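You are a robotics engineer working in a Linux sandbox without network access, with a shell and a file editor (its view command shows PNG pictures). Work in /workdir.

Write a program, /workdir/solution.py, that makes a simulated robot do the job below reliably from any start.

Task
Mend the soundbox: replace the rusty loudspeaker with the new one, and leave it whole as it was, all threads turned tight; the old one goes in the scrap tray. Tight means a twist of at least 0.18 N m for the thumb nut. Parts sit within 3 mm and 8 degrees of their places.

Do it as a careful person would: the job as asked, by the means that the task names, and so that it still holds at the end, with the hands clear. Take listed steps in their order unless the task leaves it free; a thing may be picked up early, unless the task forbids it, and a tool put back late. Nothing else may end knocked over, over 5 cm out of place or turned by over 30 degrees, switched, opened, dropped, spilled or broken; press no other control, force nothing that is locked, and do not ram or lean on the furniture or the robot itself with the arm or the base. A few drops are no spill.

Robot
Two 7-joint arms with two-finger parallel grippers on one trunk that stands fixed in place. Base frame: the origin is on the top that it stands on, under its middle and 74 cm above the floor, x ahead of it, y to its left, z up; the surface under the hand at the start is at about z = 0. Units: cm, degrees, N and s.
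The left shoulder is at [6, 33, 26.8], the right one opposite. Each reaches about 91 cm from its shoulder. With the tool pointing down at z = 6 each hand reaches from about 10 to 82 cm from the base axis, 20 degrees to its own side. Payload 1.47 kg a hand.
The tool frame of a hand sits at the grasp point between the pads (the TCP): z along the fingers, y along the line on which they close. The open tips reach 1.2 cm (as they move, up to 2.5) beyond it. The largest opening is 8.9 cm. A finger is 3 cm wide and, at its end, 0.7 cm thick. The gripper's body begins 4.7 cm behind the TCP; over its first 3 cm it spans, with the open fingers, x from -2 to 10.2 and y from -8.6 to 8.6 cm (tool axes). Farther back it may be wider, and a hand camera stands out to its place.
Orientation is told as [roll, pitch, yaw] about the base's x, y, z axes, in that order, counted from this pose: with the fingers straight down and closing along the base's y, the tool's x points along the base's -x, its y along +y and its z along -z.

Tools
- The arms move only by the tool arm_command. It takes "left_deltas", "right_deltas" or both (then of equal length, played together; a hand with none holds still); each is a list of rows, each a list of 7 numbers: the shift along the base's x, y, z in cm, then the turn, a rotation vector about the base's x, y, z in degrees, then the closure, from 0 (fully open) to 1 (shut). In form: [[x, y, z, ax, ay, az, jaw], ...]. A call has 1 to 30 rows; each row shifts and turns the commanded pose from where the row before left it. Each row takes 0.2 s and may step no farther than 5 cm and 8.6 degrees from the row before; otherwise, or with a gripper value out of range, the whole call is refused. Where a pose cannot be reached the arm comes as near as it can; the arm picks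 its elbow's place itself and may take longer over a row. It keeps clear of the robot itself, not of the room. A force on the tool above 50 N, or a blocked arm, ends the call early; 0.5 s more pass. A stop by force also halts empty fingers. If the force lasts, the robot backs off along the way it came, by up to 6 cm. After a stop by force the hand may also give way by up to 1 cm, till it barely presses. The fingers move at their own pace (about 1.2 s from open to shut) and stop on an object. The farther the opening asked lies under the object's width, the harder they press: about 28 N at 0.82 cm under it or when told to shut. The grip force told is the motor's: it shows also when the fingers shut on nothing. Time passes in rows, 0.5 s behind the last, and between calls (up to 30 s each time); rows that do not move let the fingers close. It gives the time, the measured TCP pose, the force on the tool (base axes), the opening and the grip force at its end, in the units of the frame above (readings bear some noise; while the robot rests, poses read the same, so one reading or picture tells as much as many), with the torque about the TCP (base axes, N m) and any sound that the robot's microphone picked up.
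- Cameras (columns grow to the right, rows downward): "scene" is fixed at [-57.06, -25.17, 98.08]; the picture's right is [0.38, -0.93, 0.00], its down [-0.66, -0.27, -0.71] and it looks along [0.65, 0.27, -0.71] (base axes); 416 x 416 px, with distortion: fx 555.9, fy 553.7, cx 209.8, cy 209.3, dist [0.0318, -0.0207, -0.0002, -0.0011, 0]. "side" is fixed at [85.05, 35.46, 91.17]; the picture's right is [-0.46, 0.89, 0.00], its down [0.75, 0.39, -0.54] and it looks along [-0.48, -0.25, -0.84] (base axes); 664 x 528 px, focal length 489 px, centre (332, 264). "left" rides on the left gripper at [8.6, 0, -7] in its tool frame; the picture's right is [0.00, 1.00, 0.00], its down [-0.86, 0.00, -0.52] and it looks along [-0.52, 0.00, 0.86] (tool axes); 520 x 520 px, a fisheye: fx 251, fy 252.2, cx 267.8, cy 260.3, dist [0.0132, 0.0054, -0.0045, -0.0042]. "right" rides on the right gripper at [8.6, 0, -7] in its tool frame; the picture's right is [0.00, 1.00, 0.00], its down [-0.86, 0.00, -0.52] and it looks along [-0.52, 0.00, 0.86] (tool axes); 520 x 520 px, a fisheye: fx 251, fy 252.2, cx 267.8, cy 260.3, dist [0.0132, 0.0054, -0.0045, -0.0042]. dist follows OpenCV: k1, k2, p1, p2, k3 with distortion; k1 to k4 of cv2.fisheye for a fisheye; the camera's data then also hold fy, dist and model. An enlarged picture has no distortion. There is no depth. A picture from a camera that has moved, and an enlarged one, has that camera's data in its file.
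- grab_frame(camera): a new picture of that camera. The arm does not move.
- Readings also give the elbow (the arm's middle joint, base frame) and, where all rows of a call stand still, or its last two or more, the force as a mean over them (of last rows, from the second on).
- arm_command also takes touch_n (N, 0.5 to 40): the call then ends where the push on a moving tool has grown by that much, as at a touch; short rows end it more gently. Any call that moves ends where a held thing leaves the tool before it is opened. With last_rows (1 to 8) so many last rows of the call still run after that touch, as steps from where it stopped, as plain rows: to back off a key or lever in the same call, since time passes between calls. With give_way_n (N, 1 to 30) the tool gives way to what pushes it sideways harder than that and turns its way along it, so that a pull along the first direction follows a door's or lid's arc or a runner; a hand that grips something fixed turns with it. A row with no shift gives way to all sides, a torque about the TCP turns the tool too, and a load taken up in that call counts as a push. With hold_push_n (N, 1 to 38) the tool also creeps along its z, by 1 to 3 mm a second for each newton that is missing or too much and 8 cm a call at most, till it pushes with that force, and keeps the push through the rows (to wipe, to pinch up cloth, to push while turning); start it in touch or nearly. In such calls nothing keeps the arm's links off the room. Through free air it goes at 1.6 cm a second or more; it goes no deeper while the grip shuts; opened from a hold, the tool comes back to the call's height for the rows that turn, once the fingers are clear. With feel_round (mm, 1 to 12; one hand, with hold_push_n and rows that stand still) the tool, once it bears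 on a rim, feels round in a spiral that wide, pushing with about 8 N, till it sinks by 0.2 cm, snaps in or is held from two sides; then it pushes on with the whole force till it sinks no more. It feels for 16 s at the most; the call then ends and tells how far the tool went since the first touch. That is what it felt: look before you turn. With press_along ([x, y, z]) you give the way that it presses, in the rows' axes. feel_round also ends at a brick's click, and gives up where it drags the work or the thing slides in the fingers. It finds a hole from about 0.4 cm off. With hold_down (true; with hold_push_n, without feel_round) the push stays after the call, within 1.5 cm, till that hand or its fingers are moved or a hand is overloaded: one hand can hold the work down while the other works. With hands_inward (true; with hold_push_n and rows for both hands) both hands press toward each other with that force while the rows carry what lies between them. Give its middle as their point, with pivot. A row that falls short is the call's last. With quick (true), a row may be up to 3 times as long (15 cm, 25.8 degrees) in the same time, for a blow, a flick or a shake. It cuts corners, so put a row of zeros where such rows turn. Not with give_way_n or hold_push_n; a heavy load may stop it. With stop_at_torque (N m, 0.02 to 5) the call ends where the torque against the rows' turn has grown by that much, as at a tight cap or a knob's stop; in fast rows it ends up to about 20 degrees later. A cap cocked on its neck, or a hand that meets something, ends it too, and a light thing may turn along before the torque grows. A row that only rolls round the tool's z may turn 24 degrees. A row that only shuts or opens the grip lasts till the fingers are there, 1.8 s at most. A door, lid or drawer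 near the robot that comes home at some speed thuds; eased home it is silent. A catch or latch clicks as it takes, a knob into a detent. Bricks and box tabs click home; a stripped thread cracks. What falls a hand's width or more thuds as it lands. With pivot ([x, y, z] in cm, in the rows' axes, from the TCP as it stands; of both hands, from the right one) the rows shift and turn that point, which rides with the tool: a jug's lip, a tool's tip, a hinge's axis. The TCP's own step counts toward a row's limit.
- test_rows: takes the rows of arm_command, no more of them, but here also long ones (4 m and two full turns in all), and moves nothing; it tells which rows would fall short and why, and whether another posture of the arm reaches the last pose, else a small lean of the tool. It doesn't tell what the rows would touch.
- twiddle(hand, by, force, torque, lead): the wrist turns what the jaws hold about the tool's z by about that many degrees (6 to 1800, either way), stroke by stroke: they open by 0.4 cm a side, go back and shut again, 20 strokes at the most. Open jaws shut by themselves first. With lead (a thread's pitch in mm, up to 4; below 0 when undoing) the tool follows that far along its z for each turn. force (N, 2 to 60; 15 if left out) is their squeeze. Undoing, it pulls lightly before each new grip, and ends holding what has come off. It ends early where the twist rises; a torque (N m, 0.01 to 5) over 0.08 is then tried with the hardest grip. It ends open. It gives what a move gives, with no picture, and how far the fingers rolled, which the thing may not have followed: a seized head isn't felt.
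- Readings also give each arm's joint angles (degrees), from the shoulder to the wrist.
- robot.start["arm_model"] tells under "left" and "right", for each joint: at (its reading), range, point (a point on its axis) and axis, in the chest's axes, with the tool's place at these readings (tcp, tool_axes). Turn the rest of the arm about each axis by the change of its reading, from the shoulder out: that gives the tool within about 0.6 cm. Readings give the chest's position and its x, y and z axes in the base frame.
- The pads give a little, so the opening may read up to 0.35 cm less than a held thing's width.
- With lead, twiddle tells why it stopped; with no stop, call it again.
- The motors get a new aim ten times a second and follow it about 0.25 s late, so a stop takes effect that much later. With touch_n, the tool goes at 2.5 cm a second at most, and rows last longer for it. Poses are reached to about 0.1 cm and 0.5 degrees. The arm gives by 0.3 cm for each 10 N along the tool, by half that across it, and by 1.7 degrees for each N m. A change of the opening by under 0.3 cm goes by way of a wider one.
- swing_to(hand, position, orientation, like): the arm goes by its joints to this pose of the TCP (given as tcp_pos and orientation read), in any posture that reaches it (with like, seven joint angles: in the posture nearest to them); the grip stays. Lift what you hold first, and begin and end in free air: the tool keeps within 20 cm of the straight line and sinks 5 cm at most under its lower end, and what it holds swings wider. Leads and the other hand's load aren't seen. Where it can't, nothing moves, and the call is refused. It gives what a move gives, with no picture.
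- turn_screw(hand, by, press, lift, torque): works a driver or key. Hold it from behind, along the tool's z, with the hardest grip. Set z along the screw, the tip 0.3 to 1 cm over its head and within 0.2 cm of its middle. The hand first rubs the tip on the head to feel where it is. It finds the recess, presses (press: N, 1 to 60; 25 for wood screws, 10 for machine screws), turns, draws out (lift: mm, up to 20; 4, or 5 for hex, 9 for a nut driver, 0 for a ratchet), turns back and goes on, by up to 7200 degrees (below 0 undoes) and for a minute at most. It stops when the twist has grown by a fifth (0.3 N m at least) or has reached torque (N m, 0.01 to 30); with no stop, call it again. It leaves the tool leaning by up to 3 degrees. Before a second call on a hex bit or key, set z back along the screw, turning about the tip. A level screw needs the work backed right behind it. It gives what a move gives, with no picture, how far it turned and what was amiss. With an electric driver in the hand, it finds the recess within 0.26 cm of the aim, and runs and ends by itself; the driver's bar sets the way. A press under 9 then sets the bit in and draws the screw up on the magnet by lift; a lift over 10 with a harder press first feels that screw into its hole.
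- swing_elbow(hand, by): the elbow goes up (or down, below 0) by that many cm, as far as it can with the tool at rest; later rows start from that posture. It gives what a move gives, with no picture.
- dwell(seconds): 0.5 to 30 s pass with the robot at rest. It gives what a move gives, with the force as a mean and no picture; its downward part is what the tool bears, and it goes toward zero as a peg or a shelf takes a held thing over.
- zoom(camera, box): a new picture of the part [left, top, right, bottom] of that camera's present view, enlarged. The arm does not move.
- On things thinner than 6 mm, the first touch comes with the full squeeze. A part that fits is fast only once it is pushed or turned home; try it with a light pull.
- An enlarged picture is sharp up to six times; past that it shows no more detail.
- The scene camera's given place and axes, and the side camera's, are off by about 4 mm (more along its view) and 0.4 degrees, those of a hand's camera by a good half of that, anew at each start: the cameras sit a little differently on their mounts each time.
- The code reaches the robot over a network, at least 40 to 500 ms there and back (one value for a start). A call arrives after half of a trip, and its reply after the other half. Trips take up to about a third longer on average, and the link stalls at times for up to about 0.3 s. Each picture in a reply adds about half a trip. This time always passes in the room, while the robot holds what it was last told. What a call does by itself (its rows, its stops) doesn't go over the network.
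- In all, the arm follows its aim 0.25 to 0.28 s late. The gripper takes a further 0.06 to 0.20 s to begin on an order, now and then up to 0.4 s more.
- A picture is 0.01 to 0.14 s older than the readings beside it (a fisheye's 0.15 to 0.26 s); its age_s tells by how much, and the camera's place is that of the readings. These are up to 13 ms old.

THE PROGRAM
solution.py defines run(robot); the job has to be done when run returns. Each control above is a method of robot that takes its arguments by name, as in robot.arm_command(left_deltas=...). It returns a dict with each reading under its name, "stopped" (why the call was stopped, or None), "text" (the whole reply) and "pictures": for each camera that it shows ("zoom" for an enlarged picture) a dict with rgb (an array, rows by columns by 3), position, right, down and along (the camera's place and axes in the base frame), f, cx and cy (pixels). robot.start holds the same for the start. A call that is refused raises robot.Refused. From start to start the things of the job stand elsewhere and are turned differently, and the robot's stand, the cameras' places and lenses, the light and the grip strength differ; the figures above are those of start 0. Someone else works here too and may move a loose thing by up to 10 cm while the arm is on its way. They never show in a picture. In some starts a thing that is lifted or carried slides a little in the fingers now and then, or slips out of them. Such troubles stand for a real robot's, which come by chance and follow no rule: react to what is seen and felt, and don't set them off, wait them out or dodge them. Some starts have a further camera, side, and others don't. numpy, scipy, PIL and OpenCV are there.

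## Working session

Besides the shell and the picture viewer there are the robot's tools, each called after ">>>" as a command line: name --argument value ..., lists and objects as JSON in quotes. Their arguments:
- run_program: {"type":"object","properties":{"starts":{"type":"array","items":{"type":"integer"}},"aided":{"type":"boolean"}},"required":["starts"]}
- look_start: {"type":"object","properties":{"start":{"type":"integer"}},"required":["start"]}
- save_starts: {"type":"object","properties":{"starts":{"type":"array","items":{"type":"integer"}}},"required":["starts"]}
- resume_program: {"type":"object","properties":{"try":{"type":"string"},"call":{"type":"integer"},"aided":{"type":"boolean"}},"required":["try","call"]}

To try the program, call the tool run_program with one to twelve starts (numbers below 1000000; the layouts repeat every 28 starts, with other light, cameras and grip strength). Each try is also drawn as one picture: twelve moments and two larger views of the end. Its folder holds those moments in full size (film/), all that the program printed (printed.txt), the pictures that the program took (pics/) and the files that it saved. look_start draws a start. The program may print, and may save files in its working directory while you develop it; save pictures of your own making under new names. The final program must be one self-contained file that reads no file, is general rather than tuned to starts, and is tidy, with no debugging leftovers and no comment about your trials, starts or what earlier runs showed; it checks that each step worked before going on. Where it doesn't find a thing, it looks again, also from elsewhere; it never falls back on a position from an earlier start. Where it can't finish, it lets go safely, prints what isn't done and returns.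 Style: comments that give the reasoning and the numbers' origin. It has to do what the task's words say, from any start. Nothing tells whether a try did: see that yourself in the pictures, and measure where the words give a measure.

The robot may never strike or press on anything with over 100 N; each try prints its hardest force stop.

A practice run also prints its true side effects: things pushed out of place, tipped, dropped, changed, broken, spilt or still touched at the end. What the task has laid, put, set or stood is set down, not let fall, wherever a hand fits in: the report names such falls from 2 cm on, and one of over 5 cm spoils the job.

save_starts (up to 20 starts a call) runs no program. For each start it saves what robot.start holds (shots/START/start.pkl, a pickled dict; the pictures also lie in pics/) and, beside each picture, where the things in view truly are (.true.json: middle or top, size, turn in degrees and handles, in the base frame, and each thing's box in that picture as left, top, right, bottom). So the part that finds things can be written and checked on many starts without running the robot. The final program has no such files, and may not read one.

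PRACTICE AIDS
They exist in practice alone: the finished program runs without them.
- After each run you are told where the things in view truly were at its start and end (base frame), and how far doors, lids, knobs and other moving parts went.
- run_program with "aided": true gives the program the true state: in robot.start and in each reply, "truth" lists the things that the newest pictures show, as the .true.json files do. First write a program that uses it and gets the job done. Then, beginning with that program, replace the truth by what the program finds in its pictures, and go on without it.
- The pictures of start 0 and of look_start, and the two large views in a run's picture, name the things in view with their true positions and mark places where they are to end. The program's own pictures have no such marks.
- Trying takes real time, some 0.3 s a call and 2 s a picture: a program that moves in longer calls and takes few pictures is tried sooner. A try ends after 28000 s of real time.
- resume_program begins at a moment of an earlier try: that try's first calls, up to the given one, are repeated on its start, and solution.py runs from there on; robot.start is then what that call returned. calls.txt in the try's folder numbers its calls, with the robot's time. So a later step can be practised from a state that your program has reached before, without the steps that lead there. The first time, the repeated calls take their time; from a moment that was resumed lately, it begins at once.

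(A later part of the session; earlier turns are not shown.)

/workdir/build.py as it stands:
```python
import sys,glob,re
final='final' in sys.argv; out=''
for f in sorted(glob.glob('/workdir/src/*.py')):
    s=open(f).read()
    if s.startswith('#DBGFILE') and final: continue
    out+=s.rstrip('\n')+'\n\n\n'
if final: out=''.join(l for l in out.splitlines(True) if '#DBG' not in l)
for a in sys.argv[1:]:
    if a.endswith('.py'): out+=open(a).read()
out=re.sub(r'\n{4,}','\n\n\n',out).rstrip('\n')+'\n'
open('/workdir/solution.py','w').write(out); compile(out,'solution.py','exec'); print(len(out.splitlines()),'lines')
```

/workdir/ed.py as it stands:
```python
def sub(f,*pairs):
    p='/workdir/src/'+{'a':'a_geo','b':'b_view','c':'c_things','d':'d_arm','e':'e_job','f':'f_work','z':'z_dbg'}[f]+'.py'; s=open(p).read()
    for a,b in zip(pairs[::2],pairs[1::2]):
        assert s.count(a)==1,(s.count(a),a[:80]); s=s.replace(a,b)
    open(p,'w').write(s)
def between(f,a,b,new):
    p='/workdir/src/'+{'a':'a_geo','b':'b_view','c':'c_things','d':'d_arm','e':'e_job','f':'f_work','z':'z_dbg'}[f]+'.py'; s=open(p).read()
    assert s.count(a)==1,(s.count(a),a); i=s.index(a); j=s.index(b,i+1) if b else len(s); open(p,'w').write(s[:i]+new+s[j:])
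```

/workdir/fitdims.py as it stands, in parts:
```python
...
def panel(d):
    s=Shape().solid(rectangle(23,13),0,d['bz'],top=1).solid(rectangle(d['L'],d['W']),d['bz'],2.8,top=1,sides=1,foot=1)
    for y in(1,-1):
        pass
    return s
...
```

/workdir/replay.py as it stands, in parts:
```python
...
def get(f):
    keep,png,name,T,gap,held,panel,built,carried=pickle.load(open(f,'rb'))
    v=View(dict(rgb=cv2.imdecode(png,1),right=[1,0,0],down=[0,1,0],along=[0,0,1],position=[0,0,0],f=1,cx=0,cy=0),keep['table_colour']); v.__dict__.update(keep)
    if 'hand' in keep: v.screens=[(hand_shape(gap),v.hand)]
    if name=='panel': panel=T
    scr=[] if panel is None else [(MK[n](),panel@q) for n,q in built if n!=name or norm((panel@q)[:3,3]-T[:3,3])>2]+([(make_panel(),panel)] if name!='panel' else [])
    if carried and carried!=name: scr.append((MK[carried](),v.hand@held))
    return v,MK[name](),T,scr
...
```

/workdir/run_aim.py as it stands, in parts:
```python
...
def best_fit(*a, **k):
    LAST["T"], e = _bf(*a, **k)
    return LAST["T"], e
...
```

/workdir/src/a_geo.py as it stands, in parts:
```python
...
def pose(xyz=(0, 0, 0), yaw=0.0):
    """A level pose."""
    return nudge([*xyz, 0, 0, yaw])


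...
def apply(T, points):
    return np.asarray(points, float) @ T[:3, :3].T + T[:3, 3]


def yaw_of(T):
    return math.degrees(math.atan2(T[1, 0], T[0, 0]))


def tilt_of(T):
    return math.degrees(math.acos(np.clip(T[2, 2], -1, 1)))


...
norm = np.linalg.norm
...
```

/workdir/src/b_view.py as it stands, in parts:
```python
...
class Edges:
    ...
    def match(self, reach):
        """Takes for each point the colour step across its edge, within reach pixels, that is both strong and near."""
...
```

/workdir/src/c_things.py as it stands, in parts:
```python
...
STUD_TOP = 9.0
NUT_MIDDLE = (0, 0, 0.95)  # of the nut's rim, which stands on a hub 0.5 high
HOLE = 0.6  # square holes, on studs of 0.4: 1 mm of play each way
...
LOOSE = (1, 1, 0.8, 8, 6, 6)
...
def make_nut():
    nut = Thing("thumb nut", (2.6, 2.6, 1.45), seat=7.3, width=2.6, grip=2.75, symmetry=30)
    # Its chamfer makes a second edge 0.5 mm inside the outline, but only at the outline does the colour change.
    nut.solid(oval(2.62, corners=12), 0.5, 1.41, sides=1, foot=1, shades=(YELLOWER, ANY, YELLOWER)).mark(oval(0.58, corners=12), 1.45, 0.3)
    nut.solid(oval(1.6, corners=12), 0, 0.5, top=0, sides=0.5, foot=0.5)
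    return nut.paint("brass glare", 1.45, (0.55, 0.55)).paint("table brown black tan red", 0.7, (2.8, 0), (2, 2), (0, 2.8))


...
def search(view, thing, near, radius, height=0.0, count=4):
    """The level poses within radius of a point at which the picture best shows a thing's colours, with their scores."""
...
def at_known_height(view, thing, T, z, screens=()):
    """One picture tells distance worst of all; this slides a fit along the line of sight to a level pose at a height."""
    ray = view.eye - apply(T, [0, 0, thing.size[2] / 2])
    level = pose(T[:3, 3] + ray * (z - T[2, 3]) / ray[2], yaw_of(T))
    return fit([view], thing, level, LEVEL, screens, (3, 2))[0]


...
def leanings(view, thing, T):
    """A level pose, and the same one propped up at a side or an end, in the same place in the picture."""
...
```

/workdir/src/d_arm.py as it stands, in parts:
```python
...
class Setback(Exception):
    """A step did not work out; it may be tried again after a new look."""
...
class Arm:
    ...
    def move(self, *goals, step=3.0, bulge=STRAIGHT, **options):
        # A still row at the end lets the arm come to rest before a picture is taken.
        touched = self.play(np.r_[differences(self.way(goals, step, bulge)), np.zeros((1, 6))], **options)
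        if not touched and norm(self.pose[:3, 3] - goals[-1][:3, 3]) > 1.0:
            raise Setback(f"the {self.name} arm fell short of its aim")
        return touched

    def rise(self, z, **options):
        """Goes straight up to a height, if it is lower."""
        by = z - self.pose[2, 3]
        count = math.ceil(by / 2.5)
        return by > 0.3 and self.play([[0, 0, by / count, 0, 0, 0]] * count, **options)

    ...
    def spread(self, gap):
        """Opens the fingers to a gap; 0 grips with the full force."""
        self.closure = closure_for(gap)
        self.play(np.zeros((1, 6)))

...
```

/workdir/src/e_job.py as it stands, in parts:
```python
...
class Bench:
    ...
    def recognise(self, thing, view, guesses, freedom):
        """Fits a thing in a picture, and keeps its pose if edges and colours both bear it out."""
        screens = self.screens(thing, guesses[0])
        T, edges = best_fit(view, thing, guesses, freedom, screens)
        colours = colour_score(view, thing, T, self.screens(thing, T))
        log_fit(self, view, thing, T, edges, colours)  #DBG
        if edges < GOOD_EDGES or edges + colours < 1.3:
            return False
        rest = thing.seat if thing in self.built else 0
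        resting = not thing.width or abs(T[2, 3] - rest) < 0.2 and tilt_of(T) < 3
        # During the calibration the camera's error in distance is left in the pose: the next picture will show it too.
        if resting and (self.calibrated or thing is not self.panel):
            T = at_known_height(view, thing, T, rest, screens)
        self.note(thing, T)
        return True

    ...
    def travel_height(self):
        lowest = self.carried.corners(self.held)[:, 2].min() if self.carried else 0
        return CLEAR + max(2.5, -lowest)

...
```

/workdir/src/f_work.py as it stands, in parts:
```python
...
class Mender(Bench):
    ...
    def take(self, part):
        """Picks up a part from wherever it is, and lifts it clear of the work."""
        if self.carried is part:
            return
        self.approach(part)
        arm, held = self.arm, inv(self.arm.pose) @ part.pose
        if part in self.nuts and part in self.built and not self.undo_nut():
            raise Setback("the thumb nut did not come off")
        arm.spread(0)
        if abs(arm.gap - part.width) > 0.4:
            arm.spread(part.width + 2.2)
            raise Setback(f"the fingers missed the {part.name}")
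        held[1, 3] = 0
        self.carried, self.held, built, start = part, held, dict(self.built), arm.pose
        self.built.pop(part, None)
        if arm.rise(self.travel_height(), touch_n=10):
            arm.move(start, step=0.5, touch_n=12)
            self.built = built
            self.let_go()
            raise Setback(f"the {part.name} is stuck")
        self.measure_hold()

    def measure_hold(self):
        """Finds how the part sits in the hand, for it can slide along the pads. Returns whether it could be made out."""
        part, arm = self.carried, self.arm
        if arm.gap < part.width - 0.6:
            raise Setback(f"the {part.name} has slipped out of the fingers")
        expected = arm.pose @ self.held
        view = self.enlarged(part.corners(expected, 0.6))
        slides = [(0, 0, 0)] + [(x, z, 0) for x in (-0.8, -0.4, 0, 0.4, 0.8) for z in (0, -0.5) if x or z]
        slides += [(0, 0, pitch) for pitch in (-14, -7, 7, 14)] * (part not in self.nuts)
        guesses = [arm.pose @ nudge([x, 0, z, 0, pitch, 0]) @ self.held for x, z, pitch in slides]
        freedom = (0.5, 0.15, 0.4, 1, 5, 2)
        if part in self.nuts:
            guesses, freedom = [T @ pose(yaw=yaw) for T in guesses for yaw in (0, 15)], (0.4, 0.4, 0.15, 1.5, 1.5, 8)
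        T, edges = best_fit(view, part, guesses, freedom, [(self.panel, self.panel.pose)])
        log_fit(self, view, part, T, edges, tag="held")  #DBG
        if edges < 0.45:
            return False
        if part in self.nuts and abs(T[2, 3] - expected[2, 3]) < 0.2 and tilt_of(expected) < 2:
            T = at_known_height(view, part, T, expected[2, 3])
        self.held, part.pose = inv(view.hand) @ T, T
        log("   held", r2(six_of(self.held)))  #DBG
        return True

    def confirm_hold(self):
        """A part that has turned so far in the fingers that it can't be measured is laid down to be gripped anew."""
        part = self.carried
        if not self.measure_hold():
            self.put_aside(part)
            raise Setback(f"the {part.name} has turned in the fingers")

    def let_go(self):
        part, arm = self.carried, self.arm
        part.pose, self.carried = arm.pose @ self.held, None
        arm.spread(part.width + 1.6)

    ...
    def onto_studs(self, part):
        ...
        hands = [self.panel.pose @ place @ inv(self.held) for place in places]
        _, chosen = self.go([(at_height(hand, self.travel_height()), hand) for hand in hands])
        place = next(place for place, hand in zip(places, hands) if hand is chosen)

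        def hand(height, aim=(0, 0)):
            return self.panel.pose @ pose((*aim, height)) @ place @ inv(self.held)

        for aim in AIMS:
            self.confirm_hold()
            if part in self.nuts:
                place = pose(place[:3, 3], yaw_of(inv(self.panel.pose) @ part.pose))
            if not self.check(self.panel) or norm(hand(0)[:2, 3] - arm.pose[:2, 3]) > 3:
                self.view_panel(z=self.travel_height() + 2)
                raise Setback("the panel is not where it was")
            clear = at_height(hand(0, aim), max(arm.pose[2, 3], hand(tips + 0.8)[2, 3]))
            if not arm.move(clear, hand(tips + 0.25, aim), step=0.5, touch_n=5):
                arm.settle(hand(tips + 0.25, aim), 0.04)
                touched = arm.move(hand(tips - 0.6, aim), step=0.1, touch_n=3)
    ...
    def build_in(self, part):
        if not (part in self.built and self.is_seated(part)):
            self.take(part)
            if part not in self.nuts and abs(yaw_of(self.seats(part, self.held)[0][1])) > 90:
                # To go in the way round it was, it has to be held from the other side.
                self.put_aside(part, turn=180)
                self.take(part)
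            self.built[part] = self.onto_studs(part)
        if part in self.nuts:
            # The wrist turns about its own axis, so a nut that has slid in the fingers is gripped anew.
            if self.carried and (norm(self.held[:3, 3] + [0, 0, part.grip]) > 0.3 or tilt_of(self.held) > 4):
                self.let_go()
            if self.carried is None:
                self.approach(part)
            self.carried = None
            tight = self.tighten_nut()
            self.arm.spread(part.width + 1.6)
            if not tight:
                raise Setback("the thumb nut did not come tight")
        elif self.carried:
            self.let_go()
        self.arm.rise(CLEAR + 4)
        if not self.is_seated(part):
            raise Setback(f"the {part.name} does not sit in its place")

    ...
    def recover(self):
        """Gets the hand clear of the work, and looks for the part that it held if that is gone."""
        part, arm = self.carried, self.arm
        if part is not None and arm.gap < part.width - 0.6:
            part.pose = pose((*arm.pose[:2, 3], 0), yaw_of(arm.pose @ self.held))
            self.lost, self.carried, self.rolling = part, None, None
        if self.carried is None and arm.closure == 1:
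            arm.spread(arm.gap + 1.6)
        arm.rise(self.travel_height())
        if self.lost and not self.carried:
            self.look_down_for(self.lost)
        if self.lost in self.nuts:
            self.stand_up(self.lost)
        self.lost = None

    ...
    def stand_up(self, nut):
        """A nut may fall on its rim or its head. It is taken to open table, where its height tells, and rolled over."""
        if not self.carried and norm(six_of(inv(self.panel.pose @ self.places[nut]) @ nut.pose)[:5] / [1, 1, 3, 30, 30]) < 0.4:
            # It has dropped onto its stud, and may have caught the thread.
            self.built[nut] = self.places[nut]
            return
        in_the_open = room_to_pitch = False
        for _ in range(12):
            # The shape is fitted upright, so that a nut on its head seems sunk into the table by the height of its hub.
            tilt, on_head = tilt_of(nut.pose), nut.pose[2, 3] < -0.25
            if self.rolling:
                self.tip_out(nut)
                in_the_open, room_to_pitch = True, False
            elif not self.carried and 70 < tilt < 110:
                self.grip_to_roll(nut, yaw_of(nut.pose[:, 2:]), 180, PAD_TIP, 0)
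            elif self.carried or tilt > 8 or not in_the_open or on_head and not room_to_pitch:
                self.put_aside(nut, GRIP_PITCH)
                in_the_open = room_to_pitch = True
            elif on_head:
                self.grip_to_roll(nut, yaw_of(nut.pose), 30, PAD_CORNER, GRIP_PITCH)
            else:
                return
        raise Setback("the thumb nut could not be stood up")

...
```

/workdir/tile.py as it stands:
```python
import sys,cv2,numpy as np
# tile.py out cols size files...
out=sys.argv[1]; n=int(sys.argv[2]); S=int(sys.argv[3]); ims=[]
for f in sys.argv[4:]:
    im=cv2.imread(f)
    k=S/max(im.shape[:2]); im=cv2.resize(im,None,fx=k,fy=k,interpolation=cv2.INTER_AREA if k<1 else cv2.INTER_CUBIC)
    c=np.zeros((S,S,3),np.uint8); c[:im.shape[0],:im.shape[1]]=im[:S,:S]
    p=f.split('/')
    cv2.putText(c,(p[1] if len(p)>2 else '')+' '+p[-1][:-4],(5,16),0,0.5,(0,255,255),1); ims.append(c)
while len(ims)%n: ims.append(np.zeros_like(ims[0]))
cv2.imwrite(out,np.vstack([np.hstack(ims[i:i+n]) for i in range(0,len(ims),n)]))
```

```bash
cd /workdir && cat > /tmp/e2.py <<'EOF'
from ed import *
sub('c','NUT_MIDDLE = (0, 0, 0.95)','NUT_MIDDLE = (0, 0, 1.0)','(2.6, 2.6, 1.45), seat','(2.6, 2.6, 1.5), seat',
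    '0.5, 1.41, sides','0.5, 1.44, sides','corners=12), 1.45, 0.3)','corners=12), 1.5, 0.3)','"brass glare", 1.45','"brass glare", 1.5')
sub('f','''        if part in self.nuts and abs(T[2, 3] - expected[2, 3]) < 0.2 and tilt_of(expected) < 2:
            T = at_known_height(view, part, T, expected[2, 3])
''','',
'''        self.carried, self.held, built, start = part, held, dict(self.built), arm.pose
        self.built.pop(part, None)
        if arm.rise(self.travel_height(), touch_n=10):
            arm.move(start, step=0.5, touch_n=12)
            self.built = built
            self.let_go()
            raise Setback(f"the {part.name} is stuck")
        self.measure_hold()
''','''        self.carried, self.held = part, held
        self.built.pop(part, None)
        self.lift()
        self.measure_hold()

    def lift(self):
        """Lifts the part in the hand clear of the work. One that holds fast, as a nut in its thread does, is left there."""
        arm, part, start = self.arm, self.carried, self.arm.pose
        if arm.rise(self.travel_height(), touch_n=10):
            arm.move(start, step=0.5, touch_n=12)
            self.let_go()
            if norm((self.panel.pose @ self.places[part] - part.pose)[:2, 3]) < 1:
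                self.built[part] = self.places[part]
            raise Setback(f"the {part.name} is stuck")
''',
'''            self.confirm_hold()
            if arm.pose[2, 3] < hand(rest + 0.2)''','''            self.measure_hold()
            if arm.pose[2, 3] < hand(rest + 0.2)''',
'''        if self.carried is None and arm.closure == 1:
            arm.spread(arm.gap + 1.6)
''','''        if self.carried:
            self.lift()
        elif arm.closure == 1:
            arm.spread(arm.gap + 1.6)
''')
EOF
PYTHONPATH=. python3 /tmp/e2.py && cat > /tmp/t3.py <<'EOF'
from replay import *
import re
Z=[]
for d in sorted(glob.glob('runs/046_*')):
    for l in open(d+'/log.txt'):
        m=re.match(r'\s+fit (\d+)  thumb nut \[(.*?)\].*tilt (\S+) edges (\S+)',l)
        if m and float(m[4])>.62 and float(m[3])<5:
            v,t,T,scr=get(f'{d}/fit{int(m[1]):03d}.pkl'); rest=7.3 if T[2,3]>5 else 0
            if abs(T[2,3]-rest)>.25: print(d,l.strip()); continue
            ray=v.eye-T[:3,3]; G=pose(T[:3,3]+ray*(rest-T[2,3])/ray[2],yaw_of(T))
            T2,e=best_fit(v,t,[G],(0.6,0.6,0.2,2,2,8),scr); Z.append((rest,T[2,3]-rest,T2[2,3]-rest,float(m[4]),e))
Z=np.array(Z)
for r in (0,7.3):
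    z=Z[Z[:,0]==r]; print(r,len(z),z.mean(0).round(3),z.min(0).round(2),z.max(0).round(2))
EOF
PYTHONPATH=. python3 /tmp/t3.py; grep -n "STEP\|SETBACK\|fit \|TIP" runs/046_start143/log.txt | sed -n '14,75p' | cut -c1-140
```

```text
29:   fit 12  thumb nut [25.52 24.02 7.26] yaw 112.2 tilt 0.3 edges 0.93 col 0.91
31:   fit 13  thumb nut [25.53 24.01 7.28] yaw 81.8 tilt 0.4 edges 0.93 col 0.97
112:   fit 14 held thumb nut [25.25 24.02 10.91] yaw 170.6 tilt 0.5 edges 0.88 col 0.00
116:   fit 15 held thumb nut [43.88 16.06 11.65] yaw 139.4 tilt 1.2 edges 0.94 col 0.00
122:   fit 16  thumb nut [44.14 16.01 -0.04] yaw 139.5 tilt 1.8 edges 0.83 col 0.97
123:STEP take off the thumb nut
126:   fit 17  panel [26.11 18.22 -0.06] yaw 98.0 tilt 0.1 edges 0.98 col 0.84
129:   fit 18  thumb nut [26.90 12.36 7.23] yaw 113.0 tilt 0.6 edges 0.88 col 0.91
131:   fit 19  thumb nut [26.88 12.36 7.24] yaw 82.9 tilt 0.2 edges 0.87 col 0.97
212:SETBACK the thumb nut has slipped out of the fingers
217:   fit 20  thumb nut [26.34 12.57 8.11] yaw -108.2 tilt 92.1 edges 0.55 col 0.62
218:   fit 21  thumb nut [23.20 12.78 0.00] yaw 0.0 tilt 0.0 edges 0.00 col 0.66
219:   fit 22  thumb nut [26.52 12.89 8.52] yaw 58.3 tilt 88.2 edges 0.60 col 0.80
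220:   fit 23  thumb nut [23.70 17.61 0.00] yaw 0.0 tilt 0.0 edges 0.00 col 0.66
221:   fit 24  thumb nut [39.59 11.86 1.19] yaw 120.2 tilt 59.1 edges 0.83 col 0.96
224:   fit 25  thumb nut [39.59 11.86 1.19] yaw -165.3 tilt 59.1 edges 0.00 col 0.97
226:   fit 26  thumb nut [26.70 12.60 8.56] yaw 38.4 tilt 89.0 edges 0.70 col 0.86
229:   fit 27  thumb nut [26.51 12.55 8.43] yaw 146.2 tilt 89.7 edges 0.83 col 0.58
231:   fit 28  thumb nut [26.51 12.57 8.47] yaw 145.9 tilt 89.9 edges 0.97 col 0.45
237:   fit 29  thumb nut [26.47 12.51 8.36] yaw 147.3 tilt 89.3 edges 0.89 col 0.97
239:   fit 30  thumb nut [26.49 12.53 8.44] yaw 149.1 tilt 88.5 edges 0.77 col 0.87
245:   fit 31  thumb nut [26.40 12.34 8.22] yaw 164.0 tilt 82.9 edges 0.84 col 0.45
247:   fit 32  thumb nut [27.06 13.33 7.92] yaw 59.0 tilt 58.0 edges 0.42 col 0.97
248:   fit 33  thumb nut [17.08 -1.28 0.00] yaw 0.0 tilt 0.0 edges 0.00 col 0.66
249:   fit 34  thumb nut [26.65 12.62 8.54] yaw -164.9 tilt 91.4 edges 0.51 col 0.89
250:   fit 35  thumb nut [23.72 17.34 0.00] yaw 0.0 tilt 0.0 edges 0.00 col 0.66
251:   fit 36  thumb nut [39.99 11.78 0.94] yaw 120.2 tilt 59.3 edges 0.75 col 0.95
254:   fit 37  thumb nut [39.99 11.78 0.94] yaw 169.3 tilt 59.3 edges 0.00 col 0.45
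256:   fit 38  thumb nut [50.67 25.03 -0.08] yaw 0.9 tilt 14.7 edges 0.25 col 0.81
257:   fit 39  thumb nut [26.63 12.55 8.67] yaw 67.8 tilt 89.2 edges 0.71 col 0.96
258:SETBACK the fingers could not get around the thumb nut
262:   fit 40  thumb nut [26.59 12.55 8.51] yaw 118.7 tilt 88.6 edges 0.71 col 0.41
263:   fit 41  thumb nut [50.55 24.51 0.39] yaw -1.0 tilt 21.9 edges 0.30 col 0.81
264:   fit 42  thumb nut [26.63 12.59 8.63] yaw -141.7 tilt 92.3 edges 0.45 col 0.89
265:   fit 43  thumb nut [23.36 17.36 0.00] yaw 0.0 tilt 0.0 edges 0.00 col 0.66
266:   fit 44  thumb nut [40.88 12.42 0.63] yaw 179.9 tilt 59.9 edges 0.63 col 0.89
269:   fit 45  thumb nut [40.88 12.42 0.63] yaw 130.9 tilt 59.9 edges 0.00 col 0.45
271:   fit 46  thumb nut [50.91 25.23 0.56] yaw -132.6 tilt 32.4 edges 0.25 col 0.75
272:   fit 47  thumb nut [39.60 -17.40 0.09] yaw 0.0 tilt 12.4 edges 0.21 col 0.62
273:   fit 48  thumb nut [27.80 12.27 8.12] yaw 119.8 tilt 60.0 edges 0.25 col 0.57
274:   fit 49  thumb nut [24.12 16.72 0.00] yaw 0.0 tilt 0.0 edges 0.00 col 0.66
275:   fit 50  thumb nut [28.43 13.28 8.40] yaw -154.5 tilt 89.0 edges 0.69 col 0.95
278:   fit 51  thumb nut [27.72 13.54 8.33] yaw 145.4 tilt 93.6 edges 0.23 col 0.59
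280:   fit 52  thumb nut [27.72 14.29 8.51] yaw 122.0 tilt 92.3 edges 0.92 col 0.96
283:   fit 53  thumb nut [27.69 14.28 8.39] yaw -42.6 tilt 86.1 edges 0.97 col 0.65
285:   fit 54  thumb nut [27.61 14.21 8.45] yaw -39.7 tilt 87.4 edges 0.96 col 0.55
293:   fit 55 held thumb nut [27.44 14.18 14.00] yaw -35.7 tilt 89.6 edges 0.84 col 0.00
296:   fit 56 held thumb nut [46.13 48.12 12.76] yaw 47.3 tilt 0.7 edges 0.74 col 0.00
302:   fit 57  thumb nut [46.01 48.02 -0.57] yaw 43.3 tilt 1.1 edges 0.97 col 0.97
306:   TIP [46.03 48.02 0.38] 45 -7
319:   fit 58  thumb nut [31.27 40.34 1.25] yaw -47.8 tilt 91.8 edges 0.83 col 0.97
321:   fit 59  thumb nut [31.21 40.32 1.16] yaw -72.9 tilt 92.4 edges 0.83 col 0.97
323:   TIP [30.30 40.06 1.12] 0 0
336:   fit 60  thumb nut [31.21 40.28 -0.23] yaw -4.7 tilt 2.3 edges 0.85 col 0.97
337:STEP take off the rear cover
339:   fit 61  panel [25.82 18.15 -0.06] yaw 96.5 tilt 0.1 edges 0.98 col 0.84
342:   fit 62  rear cover [25.78 18.05 2.83] yaw 96.3 tilt 0.2 edges 0.97 col 0.86
344:   fit 63  rear cover [25.76 18.05 2.84] yaw 96.3 tilt 0.2 edges 0.93 col 0.84
349:   fit 64 held rear cover [25.70 18.11 11.55] yaw 96.4 tilt 0.2 edges 0.97 col 0.00
352:   fit 65 held rear cover [40.07 36.03 11.50] yaw -114.8 tilt 0.4 edges 0.97 col 0.00
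358:   fit 66  rear cover [40.24 36.11 0.01] yaw -114.9 tilt 0.2 edges 0.99 col 0.88
359:STEP take off the clamp strapTraceback (most recent call last):
  File "/tmp/t3.py", line 1, in <module>
    from replay import *
  File "/workdir/replay.py", line 1, in <module>
    from dev import *
  File "/workdir/dev.py", line 1, in <module>
    import sys,glob,json,numpy as np,cv2
ModuleNotFoundError: No module named 'cv2'
```

```bash
cd /workdir && cp /tmp/t3.py t3.py && python3 t3.py; python3 tile.py v/t.png 4 380 runs/046_start143/fit0{20,24,26,28,31,36,44,52}.jpg; sed -n '200,262p' runs/046_start143/log.txt | grep -v "   fit" | cut -c1-200; grep -n "thumb nut \[" runs/046_start143/log.txt | tail -32 | grep -v held | cut -c1-120
```

```text
runs/046_start143 fit 57  thumb nut [46.01 48.02 -0.57] yaw 43.3 tilt 1.1 edges 0.97 col 0.97
0 75 [ 0.    -0.022 -0.078  0.895  0.904] [ 0.   -0.23 -0.16  0.8   0.8 ] [0.   0.04 0.01 0.96 0.97]
7.3 72 [ 7.3   -0.036 -0.077  0.885  0.892] [ 7.3  -0.12 -0.16  0.74  0.73] [ 7.3   0.04 -0.01  0.97  0.99]
762 l arm 13  [26.59 12.22 10.95] [0.2, 0.3, 97.7] F [-0.4, 0.1, -0.8] gap 3.8 e -2 j 8 -41  
770 l twi 0 {'by': -90} [26.49 12.23 10.99] [0.6, -0.2, -172.2] F [-1.0, -0.4, -0.3] gap 3.9 e -6 j 25 40  ['fingers rolled: -90.0', 'strokes: 2']
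773 l arm 13  [26.44 12.30 11.08] [0.5, 0.0, 97.6] F [-0.7, 0.2, 0.6] gap 3.9 e -2 j 8 -41  
781 l twi 0 {'by': -90} [26.43 12.25 11.09] [-0.3, -0.6, -172.3] F [0.9, 0.1, 1.0] gap 3.9 e -6 j 26 41  ['fingers rolled: -90.0', 'strokes: 2']
784 l arm 13  [26.38 12.32 11.07] [-0.4, -0.6, 97.7] F [0.0, -0.3, -0.2] gap 3.9 e -2 j 9 -40  
793 l twi 0 {'by': -90} [26.37 12.25 11.09] [-0.5, 0.2, -172.1] F [-0.4, 0.5, 0.3] gap 3.9 e -6 j 26 42  ['fingers rolled: -90.0', 'strokes: 2']
796 l arm 13  [26.37 12.35 11.06] [-0.5, 0.3, 97.6] F [0.9, -0.2, 0.6] gap 3.9 e -2 j 8 -41  
804 l twi 0 {'by': -90} [26.38 12.29 11.06] [0.1, 0.5, -172.2] F [-0.5, -1.1, -0.4] gap 3.9 e -6 j 26 41  ['fingers rolled: -90.0', 'strokes: 2']
806 l arm 1  [26.38 12.28 11.06] [0.1, 0.5, -172.2] F [1.0, 0.3, 0.0] gap 2.57 e -6 j 26 41  
808 l arm 9 {'touch_n': 6} [26.41 12.32 11.63] [0.3, 0.4, -172.2] F [-1.9, -3.6, -1.4] gap 2.57 e -6 j 26 41  
810 l arm 1  [26.40 12.32 11.64] [0.3, 0.4, -172.2] F [-1.1, -2.8, -1.6] gap 2.57 e -6 j 26 41  
811 l arm 2 {'touch_n': 10} [26.47 12.30 14.35] [0.2, 0.5, -172.2] F [0.3, 0.2, -0.2] gap 0.0 e -7 j 24 41  
SETBACK the thumb nut has slipped out of the fingers
813 l arm 1  [26.46 12.34 14.22] [0.2, 0.5, -172.2] F [0.1, -0.7, -0.3] gap 1.61 e -7 j 24 41  
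814 l arm 3  [26.37 12.36 19.59] [0.2, 0.6, -172.1] F [-0.3, 0.8, -0.4] gap 1.61 e -7 j 22 40  
816 l arm 2  [26.40 12.37 19.59] [0.1, 0.0, -172.1] F [0.2, 0.6, 0.7] gap 1.61 e -8 j 22 40  
818 l arm 1  [26.40 12.37 19.59] [0.1, 0.0, -172.2] F [-0.9, -0.9, 0.9] gap 8.9 e -8 j 22 40  
832 l arm 12  [36.24 17.11 12.54] [-0.8, 25.9, 120.8] F [0.3, 0.1, 0.7] gap 8.9 e 6 j -21 -52  
833 l arm 1  [36.23 17.11 12.55] [-0.8, 25.9, 120.8] F [-0.3, -0.9, 0.2] gap 4.48 e 6 j -21 -52  
836 l arm 3  [36.35 16.86 18.11] [-0.9, 25.9, 120.8] F [0.3, 0.3, 0.1] gap 4.48 e 6 j -14 -46  
845 l arm 21  [32.89 21.98 15.96] [0.7, -55.9, -124.7] F [0.2, 0.6, -0.3] gap 4.48 e 0 j -31 29  
846 l arm 1  [32.89 21.97 15.97] [0.8, -55.9, -124.8] F [-0.7, 1.0, -1.2] gap 4.48 e 0 j -31 29  
851 l arm 17 {'touch_n': 5} [29.13 16.42 11.61] [0.7, -55.9, -124.8] F [0.9, -0.1, 0.3] gap 4.48 e 0 j -25 27  
854 l arm 11 {'touch_n': 5} [28.89 15.97 11.26] [0.4, -55.9, -124.6] F [0.3, 0.5, -0.7] gap 4.48 e 0 j -25 27 stopped in row 6 (left hand): the force on the tool changed by as much as was asked; the c
856 l arm 6  [30.67 18.75 13.45] [0.4, -55.9, -124.6] F [-0.4, 0.3, 1.3] gap 4.48 e 0 j -27 28  
857 l arm 1  [30.81 18.60 15.74] [0.5, -55.8, -124.7] F [0.8, 0.3, -0.3] gap 4.48 e 1 j -27 32  
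864 l arm 26  [33.58 21.38 15.68] [13.7, 55.9, 67.3] F [0.1, -0.7, -0.5] gap 4.48 e -1 j -26 -145  
865 l arm 1  [33.58 21.38 15.68] [13.8, 55.9, 67.4] F [-0.5, 0.1, -0.3] gap 4.48 e -1 j -26 -145  
870 l arm 17 {'touch_n': 5} [29.58 16.23 11.58] [13.5, 56.4, 67.1] F [-0.1, -0.6, -0.2] gap 4.48 e -1 j -21 -146  
873 l arm 11 {'touch_n': 5} [28.81 15.29 10.81] [13.8, 56.2, 67.4] F [-0.1, 0.2, -0.5] gap 4.48 e -1 j -20 -147 stopped in row 8 (left hand): the force on the tool changed by as much as was asked; the
875 l arm 6  [30.95 18.12 12.99] [13.8, 56.2, 67.4] F [-0.1, 0.0, 0.2] gap 4.48 e -1 j -23 -146  
877 l arm 2  [30.95 18.10 15.91] [13.7, 56.1, 67.4] F [0.2, -0.7, 0.4] gap 4.48 e 0 j -23 -142  
883 l arm 26  [33.45 20.92 15.81] [-12.2, -55.1, -114.3] F [0.1, 0.7, 0.3] gap 4.48 e -1 j -24 36  
884 l arm 1  [33.45 20.92 15.81] [-12.2, -55.1, -114.4] F [0.0, -0.5, 0.3] gap 4.48 e -1 j -24 36  
886 l arm 1  [33.41 21.00 17.94] [-12.2, -55.1, -114.3] F [-0.5, -0.2, 0.4] gap 4.48 e 0 j -24 38  
901 l arm 21  [36.53 16.93 12.40] [-0.6, 26.5, 121.2] F [0.3, 0.1, -0.1] gap 4.48 e 5 j -16 -59  
902 l arm 1  [36.54 16.93 12.43] [-0.6, 26.5, 121.2] F [-0.7, 0.7, -0.3] gap 4.48 e 5 j -16 -59  
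904 l arm 3  [36.42 17.00 17.87] [-0.7, 26.5, 121.1] F [0.6, 0.2, 0.3] gap 4.48 e 5 j -10 -51  
SETBACK the fingers could not get around the thumb nut
910 l arm 1  [36.39 16.88 19.63] [-0.7, 26.5, 121.2] F [-0.5, 0.7, -0.3] gap 4.48 e 4 j -9 -49  
912 l arm 5  [36.55 16.95 19.57] [0.4, 0.0, 121.2] F [-0.8, -0.2, -0.4] gap 4.48 e -1 j 4 -33  
913 l arm 1  [36.56 16.98 19.57] [0.4, 0.1, 121.2] F [0.9, 0.0, -0.1] gap 8.88 e -1 j 4 -33  
302:   fit 57  thumb nut [46.01 48.02 -0.57] yaw 43.3 tilt 1.1 edges 0.97 col 0.97
319:   fit 58  thumb nut [31.27 40.34 1.25] yaw -47.8 tilt 91.8 edges 0.83 col 0.97
321:   fit 59  thumb nut [31.21 40.32 1.16] yaw -72.9 tilt 92.4 edges 0.83 col 0.97
336:   fit 60  thumb nut [31.21 40.28 -0.23] yaw -4.7 tilt 2.3 edges 0.85 col 0.97
542:   fit 107  thumb nut [44.14 15.96 -0.05] yaw 139.5 tilt 1.0 edges 0.87 col 0.97
544:   fit 108  thumb nut [44.11 15.97 -0.00] yaw 139.6 tilt 0.7 edges 0.90 col 0.97
559:   AIM thumb nut [0.00 0.00] off [0.03 -0.04 -0.68 0.12 0.00 0.07] False
561:   SEAT thumb nut [0.05 0.08 -0.10 0.22 0.00 0.07]
637:   fit 114  thumb nut [24.98 24.08 7.25] yaw 78.3 tilt 0.2 edges 0.86 col 0.97
638:   SEATED thumb nut [-0.00 0.02 0.00 0.00 0.00 11.74]
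642:   fit 115  thumb nut [31.27 40.29 -0.03] yaw -5.8 tilt 2.2 edges 0.91 col 0.97
644:   fit 116  thumb nut [31.23 40.29 0.02] yaw -6.1 tilt 0.7 edges 0.92 col 0.97
659:   AIM thumb nut [0.00 0.00] off [-0.05 -0.03 0.00 -0.33 0.04 -0.02] True
675:   AIM thumb nut [0.00 0.00] off [-0.07 -0.04 -0.01 0.21 -0.00 0.01] True
683:   AIM thumb nut [0.00 0.00] off [-0.07 0.01 0.01 0.20 -0.08 0.03] True
699:   AIM thumb nut [0.07 0.00] off [0.05 -0.02 -0.09 0.21 0.03 0.02] True
708:   AIM thumb nut [-0.07 0.00] off [-0.08 0.02 -0.02 -0.23 -0.11 0.02] True
719:   AIM thumb nut [0.00 0.07] off [0.06 0.07 -0.65 -0.33 0.04 -0.36] False
721:   SEAT thumb nut [-0.03 0.01 -0.02 0.17 -0.06 0.04]
795:   fit 132  thumb nut [26.28 12.36 7.26] yaw -68.9 tilt 0.2 edges 0.81 col 0.85
796:   SEATED thumb nut [0.02 -0.02 0.00 0.00 0.00 -6.59]
```

View /workdir/v/t.png

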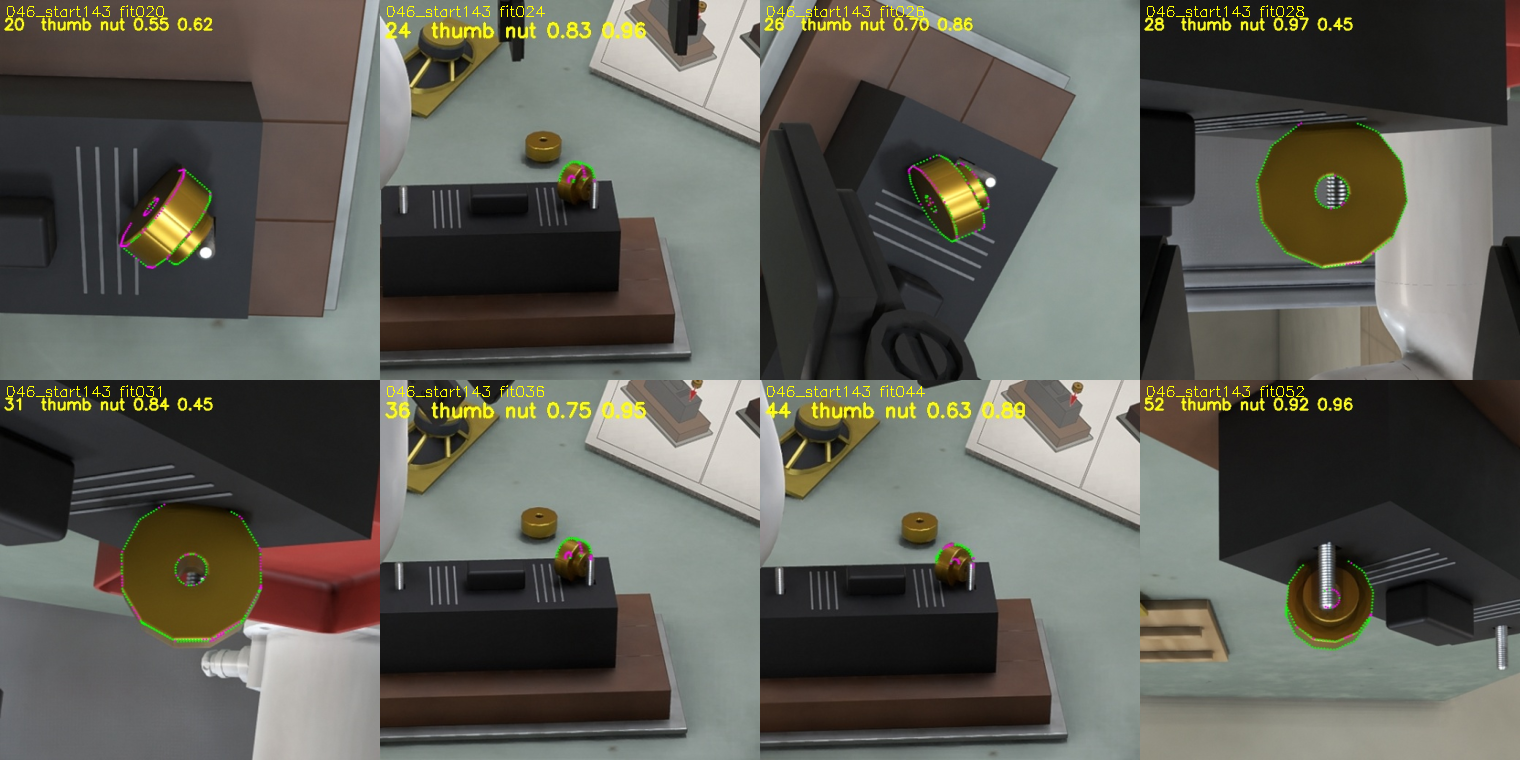

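```bash
cd /workdir && cat > t3.py <<'EOF'
from replay import *
for k in (20,22,26,34,39,42,50,57,58,60):
    v,t,T,scr=get(f'runs/046_start143/fit{k:03d}.pkl')
    h=4.5+2.8 if T[2,3]>5 else 0
    ray=v.eye-apply(T,NUT_MIDDLE); M=apply(T,NUT_MIDDLE); M=M+ray*(h+1.2-M[2])/ray[2]
    G=pose((M[0],M[1],h))
    G=search(v,t,G[:3,3],3,h,1)
    if not G: print(k,'none'); continue
    G=G[0][1]
    turned = [G @ pose((x, 0, 0), yaw) for x in (0, 0.5, -0.5) for yaw in (0, 7, -7)]
    T2,e=best_fit(v,t,leanings(v,t,G)+turned,LOOSE,scr); T3,e3=best_fit(v,t,[T2@pose(yaw=y) for y in (0,8,15,22)],LOOSE,scr)
    print(k,T[:3,3].round(2),round(tilt_of(T)),'->',T2[:3,3].round(2),round(tilt_of(T2)),round(e,2),'again',T3[:3,3].round(2),round(tilt_of(T3)),round(e3,2))
EOF
python3 t3.py
```

```text
20 [26.34 12.57  8.11] 92 -> [27.25 13.92  8.1 ] 92 0.35 again [27.32 13.92  8.27] 91 0.41
22 [26.52 12.89  8.52] 88 -> [26.63 12.63  8.62] 92 0.48 again [26.52 12.74  8.72] 91 0.79
26 [26.7  12.6   8.56] 89 -> [27.3  14.21  7.86] 91 0.68 again [27.49 14.2   8.11] 92 0.71
34 [26.65 12.62  8.54] 91 -> [26.45 12.72  8.59] 91 0.81 again [26.46 12.72  8.6 ] 91 0.82
39 [26.63 12.55  8.67] 89 -> [26.56 12.53  8.55] 89 0.76 again [26.45 12.54  8.37] 89 0.72
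42 [26.63 12.59  8.63] 92 -> [26.49 12.68  8.7 ] 91 0.74 again [26.42 12.74  8.59] 91 0.63
50 [28.43 13.28  8.4 ] 89 -> [27.18 11.68  8.54] 91 0.79 again [27.18 11.69  8.52] 91 0.89
57 [46.01 48.02 -0.57] 1 -> [46.02 48.02 -0.61] 1 0.97 again [46.03 48.   -0.62] 1 0.98
58 [31.27 40.34  1.25] 92 -> [31.23 40.32  1.1 ] 91 0.89 again [31.18 40.31  0.98] 92 0.89
60 [31.21 40.28 -0.23] 2 -> [31.19 40.27 -0.32] 2 0.85 again [31.2  40.28 -0.33] 3 0.86
```

```bash
cd /workdir && cat > t3.py <<'EOF'
from replay import *
import re
out=[]
for d in sorted(glob.glob('runs/029_*')+glob.glob('runs/030_*')):
    last=None
    for l in open(d+'/log.txt'):
        m=re.match(r'\s+fit (\d+)  thumb nut \[(.*?)\].*tilt (\S+) edges (\S+)',l)
        if m: last=m
        m=re.match(r'TRUTH (\w+) \[\(\[(.*?)\], (\d+)',l)
        if m and last and float(last[3])<8 and float(last[4])>.62:
            v,t,T,scr=get(f'{d}/fit{int(last[1]):03d}.pkl'); z=float(last[2].split()[2])
            T2,e=best_fit(v,t,[T],LOOSE,scr)
            G=at_known_height(v,t,T2,0); T3,e3=best_fit(v,t,[G],(0.6,0.6,0.2,2,2,8),scr)
            out.append((int(m[3]),z,round(T2[2,3],2),round(e,2),round(T3[2,3],2),round(e3,2),round(norm(v.eye-T[:3,3])),d[5:],last[1])); last=None
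for o in sorted(out): print(*o)
EOF
python3 t3.py
```

```text
0 -0.25 -0.29 0.96 -0.14 0.95 27 029_start12 20
0 -0.22 -0.3 0.86 -0.17 0.83 28 030_start14 35
0 -0.21 -0.3 0.88 -0.16 0.78 28 029_start5 26
0 -0.2 -0.28 0.85 -0.17 0.84 28 030_start14 21
0 -0.19 -0.27 0.85 -0.09 0.72 28 030_start20 67
0 -0.19 -0.27 0.86 -0.09 0.65 28 030_start20 37
0 -0.19 -0.26 0.9 -0.13 0.9 28 029_start14 47
0 -0.18 -0.26 0.93 -0.15 0.91 28 029_start14 67
0 -0.16 -0.27 0.86 -0.14 0.87 28 029_start5 40
0 -0.16 -0.27 0.86 -0.1 0.78 28 029_start12 39
0 -0.16 -0.27 0.9 -0.15 0.82 29 029_start10 19
0 -0.16 -0.23 0.9 -0.13 0.9 28 030_start14 47
0 -0.15 -0.23 0.86 -0.18 0.82 28 029_start20 23
0 -0.14 -0.24 0.87 -0.11 0.89 29 029_start10 49
0 -0.12 -0.18 0.86 -0.09 0.84 28 029_start5 53
0 -0.12 -0.12 0.99 -0.13 0.99 24 030_start12 37
0 -0.1 -0.22 0.88 -0.16 0.88 28 029_start14 50
0 -0.09 -0.17 0.89 -0.09 0.89 28 029_start23 46
0 -0.07 -0.15 0.9 -0.07 0.87 28 029_start23 33
0 -0.06 -0.12 0.94 -0.08 0.92 28 029_start23 22
0 -0.05 -0.12 0.9 -0.12 0.89 22 029_start10 24
0 -0.03 -0.09 0.91 -0.11 0.87 21 030_start12 20
0 -0.02 -0.07 0.88 -0.08 0.94 22 029_start12 25
0 -0.01 -0.09 0.86 -0.1 0.86 20 030_start12 49
0 0.0 -0.06 0.89 -0.07 0.86 22 029_start12 50
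0 0.01 -0.05 0.81 -0.05 0.82 19 030_start20 46
0 0.01 -0.05 0.92 -0.06 0.9 21 029_start14 55
180 -0.9 -1.19 0.84 -0.01 0.54 28 030_start12 41
180 -0.88 -0.93 0.98 -0.02 0.69 27 029_start23 26
180 -0.67 -0.77 0.94 -0.02 0.59 27 029_start5 30
180 -0.6 -0.67 0.81 -0.04 0.44 29 029_start10 34
180 -0.58 -0.65 0.92 -0.08 0.53 29 029_start12 32
180 -0.57 -0.65 0.93 -0.12 0.58 28 029_start14 23
180 -0.57 -0.64 0.84 -0.12 0.61 28 030_start20 26
180 -0.56 -0.67 0.88 -0.08 0.56 28 029_start5 20
180 -0.56 -0.64 0.91 -0.01 0.57 27 029_start14 26
180 -0.55 -0.63 0.85 -0.12 0.52 28 030_start20 61
180 -0.53 -0.62 0.9 -0.07 0.6 29 029_start10 29
180 -0.52 -0.67 0.97 -0.04 0.67 27 030_start14 13
180 -0.51 -0.6 0.93 -0.14 0.63 28 030_start14 27
180 -0.47 -0.56 0.93 -0.27 0.86 28 029_start23 39
180 -0.47 -0.55 0.89 -0.13 0.67 28 030_start14 39
180 -0.46 -0.56 0.92 -0.19 0.83 34 029_start10 41
180 -0.43 -0.54 0.92 -0.19 0.82 34 029_start10 42
180 -0.42 -0.55 0.89 -0.11 0.62 31 029_start5 34
180 -0.41 -0.57 0.94 -0.19 0.8 34 029_start10 40
```

```bash
cd /workdir && cat > /tmp/e3.py <<'EOF'
import sys; sys.path.insert(0,'/workdir')
from ed import *
sub('f','''            # The shape is fitted upright, so that a nut on its head seems sunk into the table by the height of its hub.
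            tilt, on_head = tilt_of(nut.pose), nut.pose[2, 3] < -0.25
''','''            # The shape is fitted upright, so that a nut on its head seems sunk into the table by its hub's 0.5 or more.
            tilt, on_head = tilt_of(nut.pose), nut.pose[2, 3] < -0.42
''')
sub('e','''        T, edges = best_fit(view, thing, guesses, freedom, screens)
        colours''','''        T, edges = best_fit(view, thing, guesses, freedom, screens)
        if thing in self.nuts and tilt_of(T) > 20:
            # The guesses can't cover every turn of a leaning nut about its own axis.
            T, edges = best_fit(view, thing, [T @ pose(yaw=yaw) for yaw in (0, 8, 15, 22)], freedom, screens)
        colours''','abs(T[2, 3] - rest) < 0.2 and','abs(T[2, 3] - rest) < 0.25 and')
EOF
python3 /tmp/e3.py && python3 build.py && cp -r src keep/src_048
```

```text
1616 lines
```

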